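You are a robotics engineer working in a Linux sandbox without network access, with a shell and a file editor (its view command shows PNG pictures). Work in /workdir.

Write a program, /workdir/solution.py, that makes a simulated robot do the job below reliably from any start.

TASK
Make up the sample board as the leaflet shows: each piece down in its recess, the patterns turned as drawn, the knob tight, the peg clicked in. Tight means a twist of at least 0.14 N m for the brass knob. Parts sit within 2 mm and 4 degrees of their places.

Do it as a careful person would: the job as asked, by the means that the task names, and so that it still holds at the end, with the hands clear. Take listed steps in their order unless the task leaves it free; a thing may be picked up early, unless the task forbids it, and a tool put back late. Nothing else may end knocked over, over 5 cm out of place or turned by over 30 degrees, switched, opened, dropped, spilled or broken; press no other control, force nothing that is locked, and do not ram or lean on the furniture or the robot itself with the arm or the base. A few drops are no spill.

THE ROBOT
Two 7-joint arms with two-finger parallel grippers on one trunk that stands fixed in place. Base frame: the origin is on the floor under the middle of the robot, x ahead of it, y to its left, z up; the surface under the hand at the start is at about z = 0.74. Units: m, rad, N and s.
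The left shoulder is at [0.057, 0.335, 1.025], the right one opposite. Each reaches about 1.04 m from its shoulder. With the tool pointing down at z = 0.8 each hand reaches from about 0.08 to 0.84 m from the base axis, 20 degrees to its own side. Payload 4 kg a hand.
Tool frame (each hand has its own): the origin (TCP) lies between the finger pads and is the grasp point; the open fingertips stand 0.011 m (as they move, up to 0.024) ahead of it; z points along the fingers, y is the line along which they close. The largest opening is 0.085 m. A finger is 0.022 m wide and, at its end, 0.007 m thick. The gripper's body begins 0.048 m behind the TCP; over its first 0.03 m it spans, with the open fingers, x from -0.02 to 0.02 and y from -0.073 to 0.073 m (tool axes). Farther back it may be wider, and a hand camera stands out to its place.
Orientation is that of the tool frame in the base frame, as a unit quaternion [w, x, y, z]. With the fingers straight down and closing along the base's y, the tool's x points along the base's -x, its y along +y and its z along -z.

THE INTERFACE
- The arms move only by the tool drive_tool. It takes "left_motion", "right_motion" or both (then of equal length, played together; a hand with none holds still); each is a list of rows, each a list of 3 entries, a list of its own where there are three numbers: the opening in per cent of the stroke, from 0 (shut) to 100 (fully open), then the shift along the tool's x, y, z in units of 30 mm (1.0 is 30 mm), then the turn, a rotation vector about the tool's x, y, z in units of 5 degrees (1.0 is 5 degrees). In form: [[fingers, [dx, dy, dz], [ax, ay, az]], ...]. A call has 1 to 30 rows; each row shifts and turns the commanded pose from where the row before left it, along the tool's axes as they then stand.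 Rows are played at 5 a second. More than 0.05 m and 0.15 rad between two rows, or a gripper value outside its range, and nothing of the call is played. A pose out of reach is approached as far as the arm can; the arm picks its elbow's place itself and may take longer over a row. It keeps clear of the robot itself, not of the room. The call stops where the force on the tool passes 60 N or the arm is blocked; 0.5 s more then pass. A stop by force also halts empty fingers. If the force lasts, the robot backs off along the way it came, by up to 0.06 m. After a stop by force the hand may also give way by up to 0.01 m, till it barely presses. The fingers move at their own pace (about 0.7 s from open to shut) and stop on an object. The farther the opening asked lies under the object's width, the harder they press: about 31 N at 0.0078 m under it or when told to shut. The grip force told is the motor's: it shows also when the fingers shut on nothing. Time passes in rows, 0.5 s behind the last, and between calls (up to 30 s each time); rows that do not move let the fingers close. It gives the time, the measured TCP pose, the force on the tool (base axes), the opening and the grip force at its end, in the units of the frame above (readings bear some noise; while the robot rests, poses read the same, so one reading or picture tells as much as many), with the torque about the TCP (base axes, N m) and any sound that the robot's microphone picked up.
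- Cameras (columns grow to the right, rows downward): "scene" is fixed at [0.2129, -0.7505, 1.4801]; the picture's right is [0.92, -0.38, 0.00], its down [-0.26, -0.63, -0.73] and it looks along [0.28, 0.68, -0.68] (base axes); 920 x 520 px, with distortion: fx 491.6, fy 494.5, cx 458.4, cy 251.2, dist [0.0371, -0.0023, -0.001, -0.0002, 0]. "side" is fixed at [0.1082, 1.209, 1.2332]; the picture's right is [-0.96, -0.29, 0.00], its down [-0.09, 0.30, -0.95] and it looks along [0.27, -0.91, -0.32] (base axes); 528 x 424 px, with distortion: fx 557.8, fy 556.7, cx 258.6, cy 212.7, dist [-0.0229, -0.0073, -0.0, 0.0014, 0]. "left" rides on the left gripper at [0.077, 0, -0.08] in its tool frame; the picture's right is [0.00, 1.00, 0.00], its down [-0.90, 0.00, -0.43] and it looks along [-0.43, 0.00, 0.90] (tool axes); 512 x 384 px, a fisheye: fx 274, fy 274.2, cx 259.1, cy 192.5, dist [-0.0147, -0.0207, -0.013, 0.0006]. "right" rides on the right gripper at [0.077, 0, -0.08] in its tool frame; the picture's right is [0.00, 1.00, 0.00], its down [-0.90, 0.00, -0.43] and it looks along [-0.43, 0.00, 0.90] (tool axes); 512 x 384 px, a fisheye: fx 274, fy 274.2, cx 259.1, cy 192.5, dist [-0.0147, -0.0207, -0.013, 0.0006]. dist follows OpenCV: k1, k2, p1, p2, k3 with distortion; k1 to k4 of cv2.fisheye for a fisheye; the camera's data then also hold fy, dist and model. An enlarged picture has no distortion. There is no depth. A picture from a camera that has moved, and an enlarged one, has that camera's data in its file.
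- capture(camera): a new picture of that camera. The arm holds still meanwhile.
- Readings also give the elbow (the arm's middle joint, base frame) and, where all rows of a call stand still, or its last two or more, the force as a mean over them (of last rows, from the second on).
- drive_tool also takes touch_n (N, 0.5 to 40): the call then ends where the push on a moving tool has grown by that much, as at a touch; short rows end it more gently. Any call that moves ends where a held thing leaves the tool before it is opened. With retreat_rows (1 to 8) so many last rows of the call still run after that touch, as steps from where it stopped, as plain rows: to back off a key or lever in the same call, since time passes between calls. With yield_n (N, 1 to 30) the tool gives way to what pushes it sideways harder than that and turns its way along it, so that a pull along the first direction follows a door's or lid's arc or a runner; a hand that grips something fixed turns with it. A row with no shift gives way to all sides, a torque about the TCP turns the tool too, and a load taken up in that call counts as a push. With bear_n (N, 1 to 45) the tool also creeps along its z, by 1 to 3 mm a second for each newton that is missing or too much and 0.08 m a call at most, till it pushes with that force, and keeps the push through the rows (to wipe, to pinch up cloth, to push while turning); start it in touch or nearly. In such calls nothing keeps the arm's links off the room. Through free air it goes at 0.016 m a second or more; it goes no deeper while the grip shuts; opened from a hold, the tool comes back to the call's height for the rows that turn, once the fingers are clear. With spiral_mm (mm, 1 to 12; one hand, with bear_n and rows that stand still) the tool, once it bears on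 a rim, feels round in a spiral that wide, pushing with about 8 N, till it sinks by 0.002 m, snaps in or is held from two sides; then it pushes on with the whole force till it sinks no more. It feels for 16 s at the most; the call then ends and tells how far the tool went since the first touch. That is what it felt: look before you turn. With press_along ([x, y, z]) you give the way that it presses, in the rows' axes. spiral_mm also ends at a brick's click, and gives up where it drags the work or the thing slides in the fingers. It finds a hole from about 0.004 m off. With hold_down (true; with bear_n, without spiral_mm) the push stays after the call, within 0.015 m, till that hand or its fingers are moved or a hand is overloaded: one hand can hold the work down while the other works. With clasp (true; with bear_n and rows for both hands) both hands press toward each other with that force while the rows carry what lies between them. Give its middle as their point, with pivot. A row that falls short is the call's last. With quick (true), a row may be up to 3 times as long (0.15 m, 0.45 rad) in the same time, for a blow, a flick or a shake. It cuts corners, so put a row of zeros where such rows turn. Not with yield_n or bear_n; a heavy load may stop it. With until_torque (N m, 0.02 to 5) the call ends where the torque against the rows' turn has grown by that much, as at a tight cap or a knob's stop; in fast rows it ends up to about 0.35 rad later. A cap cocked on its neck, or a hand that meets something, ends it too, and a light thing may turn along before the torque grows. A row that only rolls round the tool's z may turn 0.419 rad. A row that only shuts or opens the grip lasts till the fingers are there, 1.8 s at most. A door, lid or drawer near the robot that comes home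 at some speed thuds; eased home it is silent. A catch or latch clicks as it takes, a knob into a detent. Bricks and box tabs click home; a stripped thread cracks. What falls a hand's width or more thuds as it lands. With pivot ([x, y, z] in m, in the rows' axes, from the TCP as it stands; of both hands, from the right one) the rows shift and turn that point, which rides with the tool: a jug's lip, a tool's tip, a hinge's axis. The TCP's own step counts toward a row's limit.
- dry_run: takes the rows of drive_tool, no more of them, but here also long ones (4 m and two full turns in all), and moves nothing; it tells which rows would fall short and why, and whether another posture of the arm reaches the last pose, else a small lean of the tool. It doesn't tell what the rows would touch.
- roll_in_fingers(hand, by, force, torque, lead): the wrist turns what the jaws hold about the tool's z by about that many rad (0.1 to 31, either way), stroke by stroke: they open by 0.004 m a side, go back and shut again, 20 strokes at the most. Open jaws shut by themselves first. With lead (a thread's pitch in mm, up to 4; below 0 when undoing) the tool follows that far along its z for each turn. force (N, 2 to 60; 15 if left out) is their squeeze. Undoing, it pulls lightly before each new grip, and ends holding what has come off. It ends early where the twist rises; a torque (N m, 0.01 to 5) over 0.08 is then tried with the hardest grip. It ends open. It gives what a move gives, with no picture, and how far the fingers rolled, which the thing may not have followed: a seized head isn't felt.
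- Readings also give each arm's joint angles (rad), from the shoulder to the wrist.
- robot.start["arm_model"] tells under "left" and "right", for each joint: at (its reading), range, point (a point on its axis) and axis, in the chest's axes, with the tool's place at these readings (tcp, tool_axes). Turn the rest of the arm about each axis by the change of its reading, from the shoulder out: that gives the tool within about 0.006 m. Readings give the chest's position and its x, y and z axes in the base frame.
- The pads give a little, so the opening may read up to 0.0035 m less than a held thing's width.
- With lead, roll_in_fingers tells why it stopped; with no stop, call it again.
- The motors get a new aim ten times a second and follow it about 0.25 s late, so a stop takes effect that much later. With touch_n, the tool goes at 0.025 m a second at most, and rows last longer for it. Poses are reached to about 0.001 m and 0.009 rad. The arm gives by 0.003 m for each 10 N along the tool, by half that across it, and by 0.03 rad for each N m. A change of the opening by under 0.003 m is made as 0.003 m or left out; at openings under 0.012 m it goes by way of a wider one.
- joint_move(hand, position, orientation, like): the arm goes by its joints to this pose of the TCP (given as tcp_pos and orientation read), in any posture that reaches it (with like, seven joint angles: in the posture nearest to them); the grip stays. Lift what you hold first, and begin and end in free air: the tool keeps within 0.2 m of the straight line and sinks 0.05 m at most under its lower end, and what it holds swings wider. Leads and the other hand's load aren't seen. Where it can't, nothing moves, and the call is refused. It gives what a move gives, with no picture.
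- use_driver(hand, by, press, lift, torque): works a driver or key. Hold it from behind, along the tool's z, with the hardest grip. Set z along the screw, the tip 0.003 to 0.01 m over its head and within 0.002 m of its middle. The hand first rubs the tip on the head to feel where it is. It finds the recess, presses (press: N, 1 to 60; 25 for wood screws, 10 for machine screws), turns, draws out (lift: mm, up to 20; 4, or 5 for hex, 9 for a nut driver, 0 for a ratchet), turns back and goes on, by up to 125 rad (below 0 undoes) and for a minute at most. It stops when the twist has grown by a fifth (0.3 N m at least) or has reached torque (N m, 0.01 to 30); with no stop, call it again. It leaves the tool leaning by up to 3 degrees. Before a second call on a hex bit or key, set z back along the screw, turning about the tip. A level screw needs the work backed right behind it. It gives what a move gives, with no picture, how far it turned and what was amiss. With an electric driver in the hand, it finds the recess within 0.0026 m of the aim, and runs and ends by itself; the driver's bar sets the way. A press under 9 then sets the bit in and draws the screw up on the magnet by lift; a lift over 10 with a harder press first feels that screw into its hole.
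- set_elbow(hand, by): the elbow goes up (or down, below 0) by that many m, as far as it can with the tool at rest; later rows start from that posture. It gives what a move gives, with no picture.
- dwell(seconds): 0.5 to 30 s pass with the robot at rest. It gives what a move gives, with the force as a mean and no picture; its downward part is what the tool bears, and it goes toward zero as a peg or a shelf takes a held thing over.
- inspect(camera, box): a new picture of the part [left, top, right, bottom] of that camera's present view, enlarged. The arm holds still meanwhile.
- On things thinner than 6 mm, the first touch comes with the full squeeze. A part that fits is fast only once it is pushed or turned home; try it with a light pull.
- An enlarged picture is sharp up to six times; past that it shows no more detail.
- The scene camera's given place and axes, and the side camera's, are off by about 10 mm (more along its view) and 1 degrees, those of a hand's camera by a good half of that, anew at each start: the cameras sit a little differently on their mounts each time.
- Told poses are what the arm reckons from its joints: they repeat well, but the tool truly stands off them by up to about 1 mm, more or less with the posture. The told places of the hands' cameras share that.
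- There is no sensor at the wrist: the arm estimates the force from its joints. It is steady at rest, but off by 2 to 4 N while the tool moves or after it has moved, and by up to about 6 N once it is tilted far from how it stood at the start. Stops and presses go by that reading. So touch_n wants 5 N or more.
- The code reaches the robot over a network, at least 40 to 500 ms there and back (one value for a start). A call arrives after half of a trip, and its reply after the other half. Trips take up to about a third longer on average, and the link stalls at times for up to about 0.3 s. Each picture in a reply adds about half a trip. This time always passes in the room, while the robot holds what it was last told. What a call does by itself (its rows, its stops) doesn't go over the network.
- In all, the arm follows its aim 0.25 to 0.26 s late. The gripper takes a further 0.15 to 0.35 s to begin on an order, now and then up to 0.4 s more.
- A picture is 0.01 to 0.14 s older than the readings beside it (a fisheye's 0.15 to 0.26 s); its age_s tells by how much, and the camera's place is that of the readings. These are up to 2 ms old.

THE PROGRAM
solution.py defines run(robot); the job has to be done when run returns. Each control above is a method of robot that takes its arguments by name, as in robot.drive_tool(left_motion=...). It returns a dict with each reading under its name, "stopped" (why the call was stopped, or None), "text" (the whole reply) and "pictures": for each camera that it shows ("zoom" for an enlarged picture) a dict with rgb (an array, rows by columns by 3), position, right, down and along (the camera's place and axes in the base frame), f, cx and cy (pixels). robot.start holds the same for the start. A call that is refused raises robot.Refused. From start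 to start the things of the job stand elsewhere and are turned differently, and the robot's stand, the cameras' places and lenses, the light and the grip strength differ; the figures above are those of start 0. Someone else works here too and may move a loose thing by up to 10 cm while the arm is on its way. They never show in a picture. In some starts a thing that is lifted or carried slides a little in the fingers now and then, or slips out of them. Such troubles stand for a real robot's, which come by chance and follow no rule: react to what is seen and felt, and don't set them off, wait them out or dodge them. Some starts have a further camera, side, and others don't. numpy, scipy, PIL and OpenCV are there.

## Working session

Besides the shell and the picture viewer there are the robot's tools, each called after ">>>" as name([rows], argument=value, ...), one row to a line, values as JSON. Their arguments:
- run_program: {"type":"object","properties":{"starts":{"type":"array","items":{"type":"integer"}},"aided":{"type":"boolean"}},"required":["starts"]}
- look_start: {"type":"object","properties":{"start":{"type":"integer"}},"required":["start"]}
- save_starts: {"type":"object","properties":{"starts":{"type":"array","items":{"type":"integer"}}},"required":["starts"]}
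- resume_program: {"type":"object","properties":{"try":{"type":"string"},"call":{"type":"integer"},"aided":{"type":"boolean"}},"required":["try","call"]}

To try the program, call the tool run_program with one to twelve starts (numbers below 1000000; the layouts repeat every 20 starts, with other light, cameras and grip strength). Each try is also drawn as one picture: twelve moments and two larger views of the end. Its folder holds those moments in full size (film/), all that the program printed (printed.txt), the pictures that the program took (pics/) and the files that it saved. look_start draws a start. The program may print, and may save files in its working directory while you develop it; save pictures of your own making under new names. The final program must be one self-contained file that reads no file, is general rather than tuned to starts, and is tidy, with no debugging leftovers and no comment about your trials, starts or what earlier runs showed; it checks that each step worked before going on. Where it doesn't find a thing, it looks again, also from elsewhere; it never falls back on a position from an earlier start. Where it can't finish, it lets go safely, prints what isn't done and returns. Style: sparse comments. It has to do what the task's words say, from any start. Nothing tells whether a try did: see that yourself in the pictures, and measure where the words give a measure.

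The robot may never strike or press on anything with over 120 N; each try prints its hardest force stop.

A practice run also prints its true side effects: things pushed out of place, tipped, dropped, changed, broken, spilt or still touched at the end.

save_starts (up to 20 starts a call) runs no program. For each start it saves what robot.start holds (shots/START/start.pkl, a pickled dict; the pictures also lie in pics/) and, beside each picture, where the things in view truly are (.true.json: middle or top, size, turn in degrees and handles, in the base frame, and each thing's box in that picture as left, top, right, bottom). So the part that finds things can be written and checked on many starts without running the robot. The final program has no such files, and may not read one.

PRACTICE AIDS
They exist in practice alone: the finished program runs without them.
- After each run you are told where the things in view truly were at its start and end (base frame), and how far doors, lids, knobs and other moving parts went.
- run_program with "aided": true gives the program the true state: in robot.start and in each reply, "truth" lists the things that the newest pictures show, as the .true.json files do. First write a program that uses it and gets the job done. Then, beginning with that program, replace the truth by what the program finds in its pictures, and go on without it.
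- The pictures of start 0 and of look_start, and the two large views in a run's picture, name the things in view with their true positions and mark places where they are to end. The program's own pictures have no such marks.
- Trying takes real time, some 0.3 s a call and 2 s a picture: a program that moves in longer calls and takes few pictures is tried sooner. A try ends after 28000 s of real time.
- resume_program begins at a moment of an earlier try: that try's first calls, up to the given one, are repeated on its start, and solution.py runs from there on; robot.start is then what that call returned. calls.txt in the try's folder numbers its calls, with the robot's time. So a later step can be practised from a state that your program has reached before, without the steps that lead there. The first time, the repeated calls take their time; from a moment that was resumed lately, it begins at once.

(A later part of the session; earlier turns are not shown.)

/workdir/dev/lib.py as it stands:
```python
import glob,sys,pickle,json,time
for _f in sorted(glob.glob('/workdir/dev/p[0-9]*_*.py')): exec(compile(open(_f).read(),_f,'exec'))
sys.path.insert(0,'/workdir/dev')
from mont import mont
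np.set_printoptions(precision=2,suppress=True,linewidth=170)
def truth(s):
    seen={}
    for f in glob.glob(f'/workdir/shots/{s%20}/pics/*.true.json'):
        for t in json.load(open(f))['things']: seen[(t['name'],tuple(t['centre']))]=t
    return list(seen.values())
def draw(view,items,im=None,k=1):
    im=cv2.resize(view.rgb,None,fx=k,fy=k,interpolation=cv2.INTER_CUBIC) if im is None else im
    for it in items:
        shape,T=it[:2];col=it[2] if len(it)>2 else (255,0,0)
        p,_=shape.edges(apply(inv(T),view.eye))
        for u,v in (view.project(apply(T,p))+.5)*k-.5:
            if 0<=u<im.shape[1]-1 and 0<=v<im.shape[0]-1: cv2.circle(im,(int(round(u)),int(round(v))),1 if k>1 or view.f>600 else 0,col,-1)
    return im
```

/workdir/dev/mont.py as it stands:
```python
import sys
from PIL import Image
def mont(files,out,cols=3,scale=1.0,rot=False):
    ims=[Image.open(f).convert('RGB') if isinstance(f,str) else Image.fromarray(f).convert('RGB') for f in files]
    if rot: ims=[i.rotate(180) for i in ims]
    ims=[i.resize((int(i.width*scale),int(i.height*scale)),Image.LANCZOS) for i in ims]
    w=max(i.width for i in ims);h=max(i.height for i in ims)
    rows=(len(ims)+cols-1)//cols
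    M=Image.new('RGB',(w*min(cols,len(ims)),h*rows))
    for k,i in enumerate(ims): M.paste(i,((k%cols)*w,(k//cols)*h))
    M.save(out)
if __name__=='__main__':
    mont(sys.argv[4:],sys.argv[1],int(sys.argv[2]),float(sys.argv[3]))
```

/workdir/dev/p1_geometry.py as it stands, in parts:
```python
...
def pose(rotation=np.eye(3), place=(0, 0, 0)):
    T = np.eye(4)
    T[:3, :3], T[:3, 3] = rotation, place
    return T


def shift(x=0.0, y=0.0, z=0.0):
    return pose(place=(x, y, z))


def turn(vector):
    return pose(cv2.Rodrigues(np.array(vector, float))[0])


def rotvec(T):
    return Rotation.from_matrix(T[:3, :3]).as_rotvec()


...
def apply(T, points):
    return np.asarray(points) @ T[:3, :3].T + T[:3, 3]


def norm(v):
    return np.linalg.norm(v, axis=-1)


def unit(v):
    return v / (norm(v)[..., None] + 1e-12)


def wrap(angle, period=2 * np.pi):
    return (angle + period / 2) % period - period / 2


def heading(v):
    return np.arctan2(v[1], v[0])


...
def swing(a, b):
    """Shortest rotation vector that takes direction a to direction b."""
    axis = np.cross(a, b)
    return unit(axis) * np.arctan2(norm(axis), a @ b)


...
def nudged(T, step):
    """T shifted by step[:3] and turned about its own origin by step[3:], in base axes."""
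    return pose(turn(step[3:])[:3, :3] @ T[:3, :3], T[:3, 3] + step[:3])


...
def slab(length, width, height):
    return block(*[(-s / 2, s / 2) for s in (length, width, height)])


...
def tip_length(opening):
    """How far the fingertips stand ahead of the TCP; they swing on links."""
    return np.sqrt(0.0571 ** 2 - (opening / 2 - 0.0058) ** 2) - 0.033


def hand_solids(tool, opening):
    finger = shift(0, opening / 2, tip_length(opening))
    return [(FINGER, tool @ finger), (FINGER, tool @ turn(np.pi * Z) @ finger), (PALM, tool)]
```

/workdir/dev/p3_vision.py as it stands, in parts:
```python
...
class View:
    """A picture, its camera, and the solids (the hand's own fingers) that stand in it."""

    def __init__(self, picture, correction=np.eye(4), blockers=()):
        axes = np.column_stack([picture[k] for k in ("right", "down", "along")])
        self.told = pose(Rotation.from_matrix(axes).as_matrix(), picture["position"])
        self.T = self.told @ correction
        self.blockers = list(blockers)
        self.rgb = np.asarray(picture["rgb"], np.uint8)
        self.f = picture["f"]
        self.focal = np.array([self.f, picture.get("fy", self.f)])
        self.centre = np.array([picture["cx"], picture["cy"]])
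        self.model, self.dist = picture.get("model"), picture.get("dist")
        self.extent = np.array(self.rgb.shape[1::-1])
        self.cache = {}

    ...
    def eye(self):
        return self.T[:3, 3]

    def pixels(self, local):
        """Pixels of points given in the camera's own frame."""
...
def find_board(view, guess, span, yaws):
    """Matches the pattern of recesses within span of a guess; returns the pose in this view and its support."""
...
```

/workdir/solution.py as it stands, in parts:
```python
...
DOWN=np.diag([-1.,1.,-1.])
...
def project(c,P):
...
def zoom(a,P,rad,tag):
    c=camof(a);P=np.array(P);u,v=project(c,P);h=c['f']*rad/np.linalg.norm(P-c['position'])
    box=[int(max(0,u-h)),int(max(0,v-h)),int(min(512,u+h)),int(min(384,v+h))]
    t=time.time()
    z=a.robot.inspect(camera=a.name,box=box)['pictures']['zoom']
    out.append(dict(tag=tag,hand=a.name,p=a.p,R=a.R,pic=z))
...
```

```bash
cd /workdir; df -h . | tail -1; cat > dev/p5_hand.py <<'EOF'
# ---------------------------------------------------------------- the arms

UPPER_ARM, FOREARM, WRIST_TO_TCP = 0.4208, 0.3143, 0.3095
ROLL_LIMIT = np.pi + 0.12


class Trouble(Exception):
    """A step did not work out."""


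def tool_pose(place, facing, lean=(0, 0, 0)):
    """The tool pointing down with its camera toward the heading `facing`, then leant by a rotation vector."""
    return shift(*place) @ turn(lean) @ turn((facing + np.pi) * Z) @ DOWN


def lean_and_facing(T):
    lean = swing(-Z, T[:3, 2])
    return lean, heading(turn(-lean)[:3, :3] @ T[:3, 0])


class Hand:
    def __init__(self, robot, name):
        self.robot, self.name = robot, name
        self.side = 1 if name == "left" else -1
        self.shoulder = np.add(robot.start["chest position"], robot.start["arm_model"][name]["point"][1])
        self.correction = np.eye(4)
        self.biases = []
        self.read(robot.start)
        self.aim, self.width = self.at, STROKE

    def read(self, reply):
        w, x, y, z = reply[f"{self.name}_orientation"]
        self.reading = pose(Rotation.from_quat([x, y, z, w]).as_matrix(), reply[f"{self.name}_tcp_pos"])
        self.at = nudged(self.reading, np.median(self.biases, axis=0)) if self.biases else self.reading
        self.opening = reply[f"{self.name}_opening"]
        self.force = np.array(reply[f"{self.name}_force"])
        self.torque = np.array(reply[f"{self.name}_torque"])
        self.last_joint = -self.side * reply[f"{self.name}_joint angles"][6]

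    def posture(self, T):
        """Stretch of the arm, bend of the wrist and roll of the last joint, with the elbow up."""
        arm = apply(T, -WRIST_TO_TCP * Z) - self.shoulder
        stretch, out = norm(arm), unit(arm)
        cos = np.clip((stretch ** 2 + FOREARM ** 2 - UPPER_ARM ** 2) / (2 * stretch * FOREARM), -1, 1)
        forearm = (cos * out - np.sqrt(1 - cos ** 2) * unit(Z - out[2] * out)) @ T[:3, :3]
        return stretch, np.arccos(np.clip(forearm[2], -1, 1)), heading(forearm)

    def strain(self, T):
        """0 for an easy pose, infinite for one out of reach."""
        stretch, bend, roll = self.posture(T)
        if not (0.27 < stretch < 0.722 and 0.2 < bend < 1.95):
            return np.inf
        return max(0, stretch - 0.69) / 0.03 + max(0, abs(roll) - 2.6) / 0.5 + max(0, 0.5 - bend) / 0.2

    def route(self, goals, step=0.045, spin=0.14):
        """Poses row by row through the goals, turning the way round that the last joint allows."""
        poses, start = [], self.aim
        roll = self.last_joint + wrap(self.posture(start)[2] - self.last_joint)
        for goal in goals:
            (lean0, facing0), (lean1, facing1) = lean_and_facing(start), lean_and_facing(goal)
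            way = goal[:3, 3] - start[:3, 3]

            def between(t, turned):
                return tool_pose(start[:3, 3] + t * way, facing0 + turned, lean0 + t * (lean1 - lean0))

            options = []
            for sweep in wrap(facing1 - facing0) + np.array([0, 2, -2]) * np.pi:
                rolls = np.unwrap([roll] + [self.posture(between(t, t * sweep))[2] for t in np.linspace(0, 1, 9)])
                beyond = abs(rolls[-1]) > (ROLL_LIMIT + 0.25 if abs(sweep) < 0.3 and norm(way[:2]) < 0.06 else np.pi)
                options.append((beyond, abs(sweep), sweep, rolls[-1]))
            _, _, sweep, roll = min(options)
            leaning = norm(lean1 - lean0)
            n = int(max(norm(way) / step, leaning / (0.7 * spin))) + 1
            blended = np.clip(sweep, -(n * spin - leaning), n * spin - leaning)
            rolling = int(np.ceil(abs(sweep - blended) / (2.7 * spin)))
            steps = [(1 / n, blended / n)] * n
            steps[n // 2:n // 2] = [(0, (sweep - blended) / max(rolling, 1))] * rolling
            poses += [between(t, turned) for t, turned in np.cumsum(steps, axis=0)]
            start = goal
        return poses

    def rows(self, poses):
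        steps = [inv(a) @ b for a, b in zip([self.aim] + poses, poses)]
        percent = float(np.clip(100 * self.width / STROKE, 0, 100))
        return [[percent, (s[:3, 3] / 0.03).round(6).tolist(), (rotvec(s) / (5 * DEG)).round(6).tolist()] for s in steps]

    def play(self, poses, **options):
        """Drives through the poses and returns the last reply."""
        for first in range(0, len(poses), 30):
            chunk = poses[first:first + 30]
            reply = self.robot.drive_tool(**{f"{self.name}_motion": self.rows(chunk)}, **options)
            self.read(reply)
            miss = np.r_[self.at[:3, 3] - chunk[-1][:3, 3], rotvec(self.at @ inv(chunk[-1]))]
            if reply["stopped"] or "bear_n" in options or norm(miss[:3]) > 4 * MM or norm(miss[3:]) > 0.04:
                self.aim = self.at
                break
            # Rows add to the commanded pose, about which the reached pose scatters.
            self.aim = nudged(chunk[-1], 0.3 * miss)
        return reply

    def move(self, *goals, step=0.045, spin=0.14):
        for _ in range(2):
            reply = self.play(self.route(goals, step, spin))
            gap = inv(goals[-1]) @ self.at
            if norm(gap[:3, 3]) < 4 * MM and norm(rotvec(gap)) < 0.04:
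                return
            if reply["stopped"] or norm(gap[:3, 3]) > 0.03:
                break
            goals = goals[-1:]
        raise Trouble(f"the {self.name} hand did not get there ({reply['stopped']})")

    def feel(self, goal, force=5.0, step=2 * MM):
        """Goes toward the goal until something is touched; tells whether it was."""
        return bool(self.play(self.route([goal], step, 0.03), touch_n=force)["stopped"])

    def grip(self, width, rows=1):
        self.width = width
        return self.play([self.aim] * rows)

    def camera(self, tool):
        return tool @ MOUNT @ self.correction

    def look(self, point, radius):
        """An enlarged picture of what lies within the radius about a point."""
        wide = View(self.robot.start["pictures"][self.name])
        local = apply(inv(self.camera(self.at)), point)
        middle, half = wide.pixels(local), wide.f * np.arctan(radius / norm(local))
        middle = np.clip(middle, half, wide.extent - half)
        box = [int(v) for v in np.r_[middle - half, middle + half]]
        picture = self.robot.inspect(camera=self.name, box=box)["pictures"]["zoom"]
        view = View(picture, self.correction)
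        view.tool = view.told @ inv(MOUNT)
        view.blockers = hand_solids(view.tool, self.opening)
        self.biases.append(np.r_[view.tool[:3, 3] - self.reading[:3, 3], rotvec(view.tool @ inv(self.reading))])
        return view

    def within_reach(self, T):
        """The pose, drawn toward the shoulder as far as need be."""
        inward = unit((self.shoulder - T[:3, 3]) * (1, 1, 0))
        for _ in range(60):
            if self.posture(T)[0] > 0.705:
                T = shift(*0.01 * inward) @ T
        return T

    def over(self, place, roll):
        """The tool upright at a place, its last joint at the given roll."""
        return self.within_reach(tool_pose(place, heading(place - self.shoulder) + roll))

    def rise(self, height):
        if self.aim[2, 3] < height - 3 * MM:
            self.move(self.within_reach(shift(z=height - self.aim[2, 3]) @ self.aim))

    def park(self):
        place = self.shoulder + (0.3, 0.21 * self.side, -0.02)
        if norm(self.aim[:3, 3] - place) > 0.02:
            self.rise(place[2] - 0.12)
            self.move(self.over(place, np.clip(self.last_joint, -2.5, 2.5)))


EOF
cat > dev/collect.py <<'EOF'
import pickle,time
np.set_printoptions(precision=2,suppress=True,linewidth=170)
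LOG=[]
_look=Hand.look
def look(self,point,radius):
    v=_look(self,point,radius);LOG.append(dict(hand=self.name,tool=v.tool,opening=self.opening,correction=self.correction,tag=TAG));return v
Hand.look=look
TAG=''
def calibrate(hand,board):
    near=unit((hand.shoulder-board[:3,3])*(1,1,0))
    middle=board[:3,3]+0.04*near
    sightings=[]
    for roll,(dx,dy) in zip((-135,-45,45,135),((-1,-1),(1,1),(-1,1),(1,-1))):
        hand.move(hand.over(middle+(0.055*dx,0.055*dy*hand.side,0.13),hand.side*roll*DEG))
        view=hand.look(apply(hand.at,(0.0,0,0.13)),0.11)
        T,support=find_board(view,board,0.035,(-2,0,2))
        print('cal',support.round(2),(T[:3,3]-board[:3,3])*1000)
        sightings.append((view.told,inv(view.T)@T,apply(inv(T),hand.at[:3,3])*(1,1,0)))
    def solve(height):
        def misfit(x):
            fix=nudged(np.eye(4),x[:6]);B=nudged(board,x[6:])
            out=[(apply(told@fix@seen,c+slab(120,120,0))-apply(B,c+slab(120,120,0))).ravel()/MM for told,seen,c in sightings]
            return np.r_[np.concatenate(out),x[:6]/0.02,(B[2,3]-height)/1e-5,B[:2,2]/0.001]
        r=least_squares(misfit,np.zeros(12),x_scale=1e-3)
        print('fix',r.x*1000,np.abs(r.fun[:-9]).max().round(2),r.fun[:-9].std().round(2))
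        hand.correction=nudged(np.eye(4),r.x[:6]);return nudged(board,r.x[6:])
    B=solve(0.759)
    spot=apply(B,(0.108,0.073,0))
    if hand.side>0: spot=apply(B,(-0.08,-0.079,0))
    for w in (0,0.047,0.075):
        hand.width=w
        facing=heading(B[:3,1])
        hand.move(tool_pose(spot+0.06*Z,facing));hand.move(tool_pose(spot+(tip_length(w)+0.005)*Z,facing))
        t=hand.feel(tool_pose(spot+(tip_length(w)-0.006)*Z,facing))
        print('touch',w,t,(hand.at[2,3]-tip_length(w))*1000,hand.force)
        if not FULL: break
    hand.width=STROKE
    hand.move(shift(z=.1)@hand.aim)
    print('bias',np.median(hand.biases,axis=0)*1000,np.std(hand.biases,axis=0)*1000,'board',B[:3,3]*1000,heading(B[:3,0])/DEG)
    return B
def run(robot):
    global TAG,FULL
    FULL=abs(robot.start['left_tcp_pos'][0]-0.4806)<1e-4
    hands=[Hand(robot,n) for n in('left','right')]
    T,_=max((find_board(View(robot.start['pictures'][c]),shift(.5,0,.759)@turn(-np.pi/2*Z),.25,range(-40,41,4)) for c in('left','right')),key=lambda f:f[1])
    board=shift(*T[:2,3],0.759)@turn(heading(T[:3,0])*Z)
    boards={}
    try:
      for hand,other in (hands,hands[::-1]):
        other.park()
        TAG='cal';B=boards[hand.name]=calibrate(hand,board)
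        TAG='survey'
        for dx,dy in ((0.11,.24),(0,.24),(-.11,.24),(-.11,.42),(0,.42),(.11,.42)):
            hand.move(hand.over(B[:3,3]+(dx,dy*hand.side,0.26),-hand.side*150*DEG))
            hand.look(apply(hand.at,(-0.01,0,0.26)),0.2)
        if hand.side<0:
            TAG='leaflet'
            for dy in (-0.1,0.03):
                hand.move(hand.within_reach(tool_pose(B[:3,3]+(0.03,dy,0.25),np.pi,-0.75*Y)))
                hand.look(apply(hand.at,(-0.01,0,0.26)),0.26)
            if FULL:
                TAG='hand'
                hand.move(tool_pose((0.45,-0.25,0.95),0.-0.4))
                v=View(robot.start['pictures']['scene']);u=v.project(apply(hand.at,(0,0,-.1)))
                robot.inspect(camera='scene',box=[int(a) for a in np.r_[u-130,u+130]])
                hand.park();hands[0].move(tool_pose((0.4,0.5,1.1),0.39))
                for f in (0.39,0.39+np.pi/2):
                    hands[0].move(tool_pose((0.4,0.5,1.1),f))
                    v=View(robot.start['pictures']['side']);u=v.project(apply(hands[0].at,(0,0,-.02)))
                    pic=robot.inspect(camera='side',box=[int(max(0,a)) for a in np.r_[u-130,u+130]])['pictures']['zoom']
                    boards['h%.1f'%f]=(pic,hands[0].at)
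    finally:
        pickle.dump((LOG,boards),open('log.pkl','wb'))
EOF
cat dev/p1_*.py dev/p2_*.py dev/p3_*.py dev/p5_*.py dev/collect.py > solution.py
```

```text
/dev/vda        252G  1.6G   80G   2% /
```

>>> run_program(starts=[0,16], aided=true)

```text
start 0: the program ran to its end; ended at 98 s after 74 calls; force stops 0; side effects: none; picture: runs/005_start0/film.png
truly, at the start (base frame, m): sample board middle [0.488, -0.01, 0.755], turned -90.0 degrees; white tile middle [0.327, 0.384, 0.753], turned -4.0 degrees; white tile middle [0.368, -0.323, 0.755], turned -90.0 degrees; white tile middle [0.534, 0.296, 0.755], turned 166.0 degrees; white tile middle [0.435, -0.34, 0.755], turned -65.0 degrees; white tile middle [0.451, 0.305, 0.755], turned -169.0 degrees; white tile middle [0.429, -0.453, 0.755], turned 21.0 degrees; white tile middle [0.393, 0.426, 0.755], turned 10.0 degrees; white tile middle [0.502, -0.327, 0.755], turned 85.0 degrees; brass trim middle [0.6, 0.271, 0.755], turned 102.0 degrees; patterned tile middle [0.341, 0.252, 0.755], turned 128.0 degrees; patterned tile middle [0.339, -0.403, 0.755], turned -105.0 degrees; patterned tile middle [0.424, 0.213, 0.755], turned 11.0 degrees; patterned tile middle [0.584, -0.201, 0.755], turned -90.0 degrees; cream paint sample middle [0.498, -0.213, 0.755], turned 125.0 degrees; yellow paint sample middle [0.529, 0.206, 0.755], turned -179.0 degrees
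truly, at the end (base frame, m): sample board middle [0.488, -0.01, 0.755], turned -90.0 degrees; white tile middle [0.327, 0.384, 0.753], turned -4.0 degrees; white tile middle [0.368, -0.323, 0.755], turned -90.0 degrees; white tile middle [0.534, 0.296, 0.755], turned 166.0 degrees; white tile middle [0.435, -0.34, 0.755], turned -65.0 degrees; white tile middle [0.451, 0.305, 0.755], turned -169.0 degrees; white tile middle [0.429, -0.453, 0.755], turned 21.0 degrees; white tile middle [0.393, 0.426, 0.755], turned 10.0 degrees; white tile middle [0.502, -0.327, 0.755], turned 85.0 degrees; brass trim middle [0.6, 0.271, 0.755], turned 102.0 degrees; patterned tile middle [0.341, 0.252, 0.755], turned 128.0 degrees; patterned tile middle [0.339, -0.403, 0.755], turned -105.0 degrees; patterned tile middle [0.424, 0.213, 0.755], turned 11.0 degrees; patterned tile middle [0.584, -0.201, 0.755], turned -90.0 degrees; cream paint sample middle [0.498, -0.213, 0.755], turned 125.0 degrees; yellow paint sample middle [0.529, 0.206, 0.755], turned -179.0 degrees
cal 0.95 [-2.77  9.81 -4.44]
cal 0.96 [-14.01   5.51  -3.36]
cal 0.97 [-8.6  -2.82 -3.19]
cal 0.96 [ 0.61 -1.04 -3.55]
fix [-4.47 -3.92 -5.64 -7.92 -9.75  4.25 -6.59  3.07  0.   -0.36 -0.47 -1.46] 1.01 0.45
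touch 0 True 759.7287976268254 [ 1.8 -1.   1.3]
touch 0.047 True 759.746079495204 [0.7 0.6 1.2]
touch 0.075 True 759.841147760365 [ 0.4 -0.8  1.2]
bias [-0.37  0.93  0.23  1.84 -0.22  0.28] [0.03 0.27 0.17 1.82 1.14 1.44] board [488.84  -9.45 759.  ] -90.42099838501451
cal 0.94 [  0.43   1.03 -12.25]
cal 0.97 [-11.58  -5.39 -12.76]
cal 0.97 [-16.28   5.07 -12.53]
cal 0.97 [ -6.16  12.24 -13.38]
fix [ -0.    -1.28 -15.18   6.98   6.34  -7.84  -8.4    2.89  -0.    -0.33   0.75   9.65] 0.9 0.27
touch 0 True 758.3157064893571 [0.7 1.5 2. ]
touch 0.047 True 758.4329883577354 [1.  1.1 0.9]
touch 0.075 True 758.5280566228963 [0.9 0.7 1.4]
bias [-0.48  0.75 -0.68  1.34  0.56 -1.03] [0.23 0.14 0.16 0.87 1.78 0.18] board [487.03  -9.62 759.  ] -89.78400996612146

start 16: the program ran to its end; ended at 72 s after 54 calls; force stops 0; side effects: none; picture: runs/005_start16/film.png
truly, at the start (base frame, m): sample board middle [0.616, 0.05, 0.755], turned -93.0 degrees; white tile middle [0.483, 0.432, 0.755], turned 79.0 degrees; white tile middle [0.517, -0.297, 0.755], turned 112.0 degrees; white tile middle [0.477, 0.274, 0.754], turned 129.0 degrees; white tile middle [0.503, -0.211, 0.755], turned -85.0 degrees; white tile middle [0.6, 0.388, 0.755], turned 172.0 degrees; white tile middle [0.737, -0.264, 0.755], turned 176.0 degrees; white tile middle [0.591, 0.494, 0.755], turned -154.0 degrees; white tile middle [0.613, -0.401, 0.755], turned 138.0 degrees; brass trim middle [0.754, 0.44, 0.755], turned 160.0 degrees; patterned tile middle [0.519, 0.362, 0.755], turned -88.0 degrees; patterned tile middle [0.464, -0.145, 0.755], turned -21.0 degrees; patterned tile middle [0.597, 0.28, 0.755], turned -88.0 degrees; patterned tile middle [0.643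, -0.326, 0.755], turned -76.0 degrees; cream paint sample middle [0.62, -0.166, 0.755], turned 38.0 degrees; yellow paint sample middle [0.658, 0.307, 0.755], turned -86.0 degrees
truly, at the end (base frame, m): sample board middle [0.616, 0.05, 0.755], turned -93.0 degrees; white tile middle [0.483, 0.432, 0.755], turned 79.0 degrees; white tile middle [0.517, -0.297, 0.755], turned 112.0 degrees; white tile middle [0.477, 0.274, 0.754], turned 129.0 degrees; white tile middle [0.503, -0.211, 0.755], turned -85.0 degrees; white tile middle [0.6, 0.388, 0.755], turned 172.0 degrees; white tile middle [0.737, -0.264, 0.755], turned 176.0 degrees; white tile middle [0.591, 0.494, 0.755], turned -154.0 degrees; white tile middle [0.613, -0.401, 0.755], turned 138.0 degrees; brass trim middle [0.754, 0.44, 0.755], turned 160.0 degrees; patterned tile middle [0.519, 0.362, 0.755], turned -88.0 degrees; patterned tile middle [0.464, -0.145, 0.755], turned -21.0 degrees; patterned tile middle [0.597, 0.28, 0.755], turned -88.0 degrees; patterned tile middle [0.643, -0.326, 0.755], turned -76.0 degrees; cream paint sample middle [0.62, -0.166, 0.755], turned 38.0 degrees; yellow paint sample middle [0.658, 0.307, 0.755], turned -86.0 degrees
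cal 0.93 [  5.38   0.29 -18.53]
cal 0.97 [  2.96   7.87 -18.19]
cal 0.97 [ -4.03   7.34 -18.38]
cal 0.97 [ -2.07  -1.69 -18.38]
fix [  4.64   3.82 -18.36  -2.78  -1.98   4.48   0.85   3.28  -0.    -0.25  -0.2   -1.15] 0.87 0.38
touch 0 False 755.5569067910398 [-0.6  1.1  4.4]
bias [-1.03  0.33 -3.54  0.86 -0.19  0.65] [1.35 1.43 0.12 0.5  0.7  0.2 ] board [614.81  49.33 759.  ] -93.49855724616552
cal 0.95 [-0.6  1.8  7.4]
cal 0.97 [0.01 6.84 7.04]
cal 0.96 [4.27 5.91 7.75]
cal 0.96 [4.21 3.42 7.87]
fix [ 0.5  -2.1   6.96 -0.98 10.01 -4.91  1.52  4.88 -0.    0.94 -0.3  10.33] 1.14 0.39
touch 0 True 759.6259608660707 [-2.3 -0.1  0.7]
bias [-0.95  0.37 -0.37  0.68 -0.11  1.87] [0.02 0.16 0.3  0.45 0.57 0.47] board [615.49  50.93 759.  ] -92.84067012147361
```

```bash
cd /workdir; ls runs
```

```text
002_start0
003_start0
004_start0
005_start0
005_start16
```

```bash
cd /workdir; python3 - <<'EOF'
import re
p='dev/p5_hand.py';s=open(p).read()
s=s.replace('''        self.at = nudged(self.reading, np.median(self.biases, axis=0)) if self.biases else self.reading
''','''        self.at = nudged(self.reading, np.r_[0, 0, 0, np.mean(self.biases, axis=0)])
''').replace("self.biases = []","self.biases = [np.zeros(3)]")
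s=s.replace('''        view = View(picture, self.correction)
        view.tool = view.told @ inv(MOUNT)
        view.blockers = hand_solids(view.tool, self.opening)
        self.biases.append(np.r_[view.tool[:3, 3] - self.reading[:3, 3], rotvec(view.tool @ inv(self.reading))])
''','''        view = View(picture)
        # The camera's axes are told more finely than the tool's.
        view.tool = pose(view.T[:3, :3] @ MOUNT[:3, :3].T, self.at[:3, 3])
        self.biases.append(rotvec(view.tool @ inv(self.reading)))
        view.T, view.blockers = self.camera(view.tool), hand_solids(view.tool, self.opening)
''')
open(p,'w').write(s)
p='dev/p3_vision.py';s=open(p).read()
s=s.replace("def __init__(self, picture, correction=np.eye(4), blockers=()):","def __init__(self, picture):")
s=s.replace('''        self.told = pose(Rotation.from_matrix(axes).as_matrix(), picture["position"])
        self.T = self.told @ correction
        self.blockers = list(blockers)
''','''        self.T = pose(Rotation.from_matrix(axes).as_matrix(), picture["position"])
        self.tool, self.blockers = None, []
''')
open(p,'w').write(s)
p='dev/collect.py';s=open(p).read()
s=s.replace("sightings.append((view.told,","sightings.append((view.tool@MOUNT,").replace("        print('cal',support.round(2),(T[:3,3]-board[:3,3])*1000)\n","        if support<.85: print('cal',support)\n")
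s=s.replace("FULL=abs(robot.start['left_tcp_pos'][0]-0.4806)<1e-4","FULL=False")
s=s.replace("        if not FULL: break\n","        B=solve(hand.at[2,3]-tip_length(w));break\n")
s=s.replace("print('fix',r.x*1000,","height==0.759 or print('fix',r.x[:6]*1000,").replace("print('touch',w,t,(hand.at[2,3]-tip_length(w))*1000,hand.force)","t or print('no touch')")
s=s.replace("'bias',np.median(hand.biases,axis=0)*1000,np.std(hand.biases,axis=0)*1000,","").replace("heading(B[:3,0])/DEG)","round(heading(B[:3,0])/DEG,2))")
open(p,'w').write(s)
EOF
cat dev/p1_*.py dev/p2_*.py dev/p3_*.py dev/p5_*.py dev/collect.py > solution.py; cat > dev/t4.py <<'EOF'
from lib import *
LOG,b=pickle.load(open('/workdir/runs/005_start0/log.pkl','rb'))
ims=[]
for k in b:
    if k[0]=='h':
        v=View(b[k][0]);ims.append(draw(v,hand_solids(b[k][1],STROKE)))
fs=sorted(glob.glob('/workdir/runs/005_start0/pics/*zoom.png'))
mont(ims+[cv2.imread(fs[-3])[:,200:720,::-1].copy()]+[fs[4],fs[8],fs[20]],'/workdir/pics/a.png',3)
EOF
cd dev; python3 t4.py
```

```text
(no output)
```

View /workdir/pics/a.png

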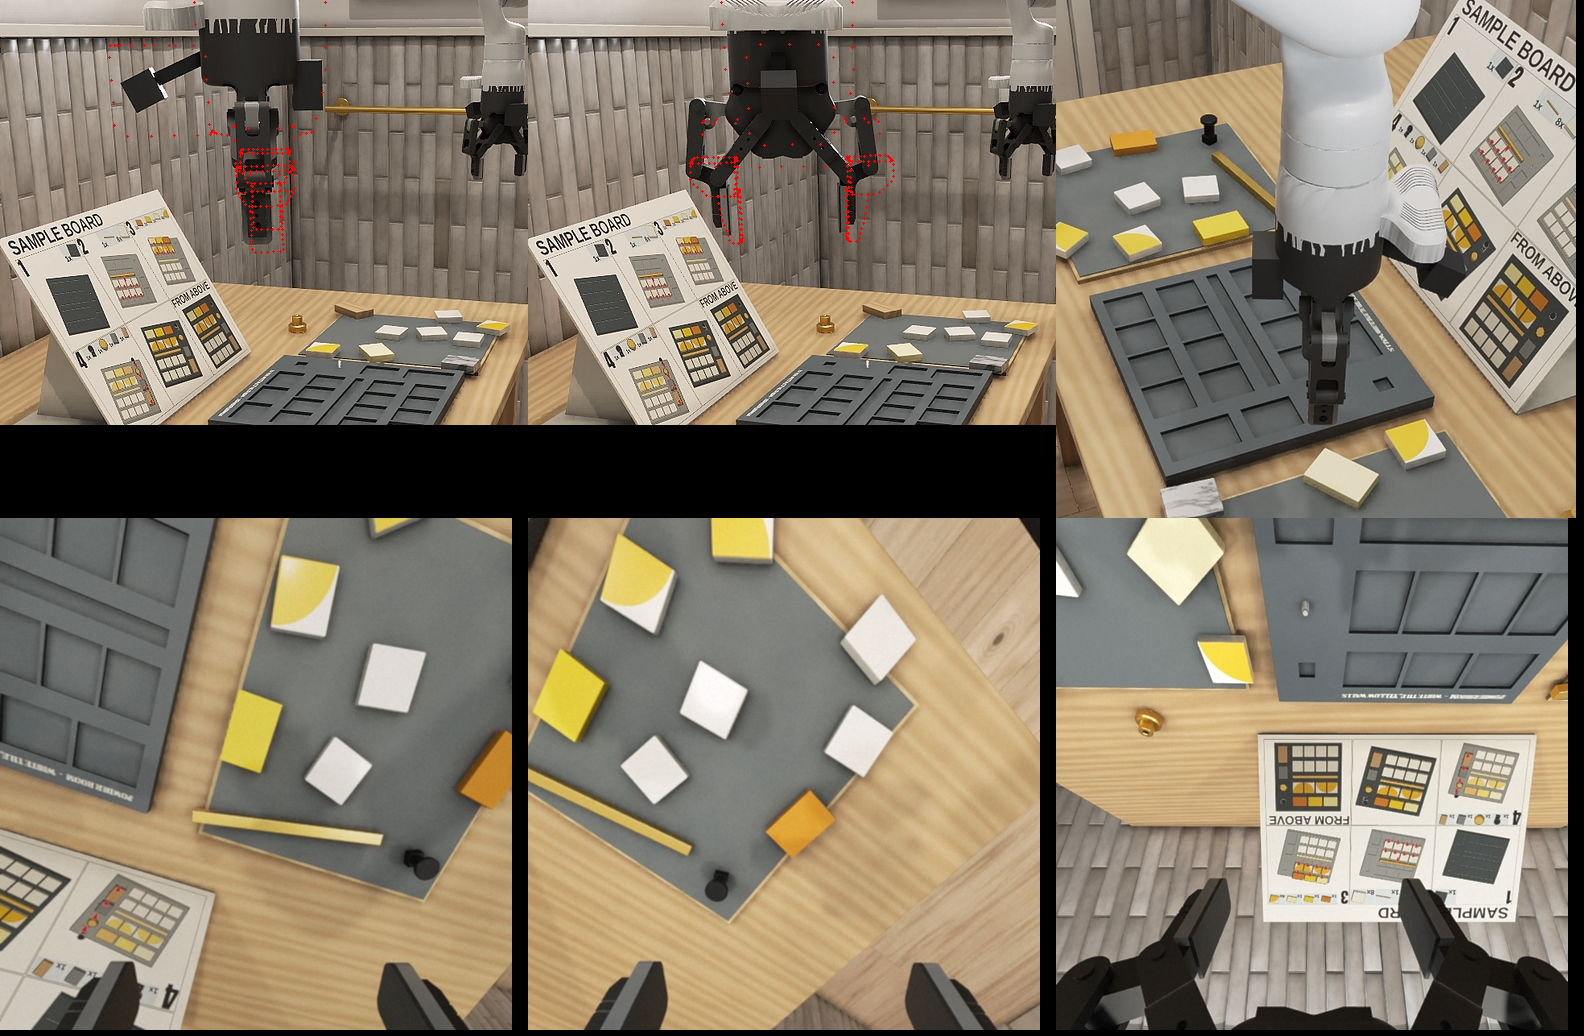

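```bash
cd /workdir; sed -i 's/hand.look(apply(hand.at,(-0.01,0,0.26)),0.26)/hand.look(B[:3,3]+(0.27,0,0.09),0.26)/' dev/collect.py; cat dev/p1_*.py dev/p2_*.py dev/p3_*.py dev/p5_*.py dev/collect.py > solution.py
```

```text
(no output)
```

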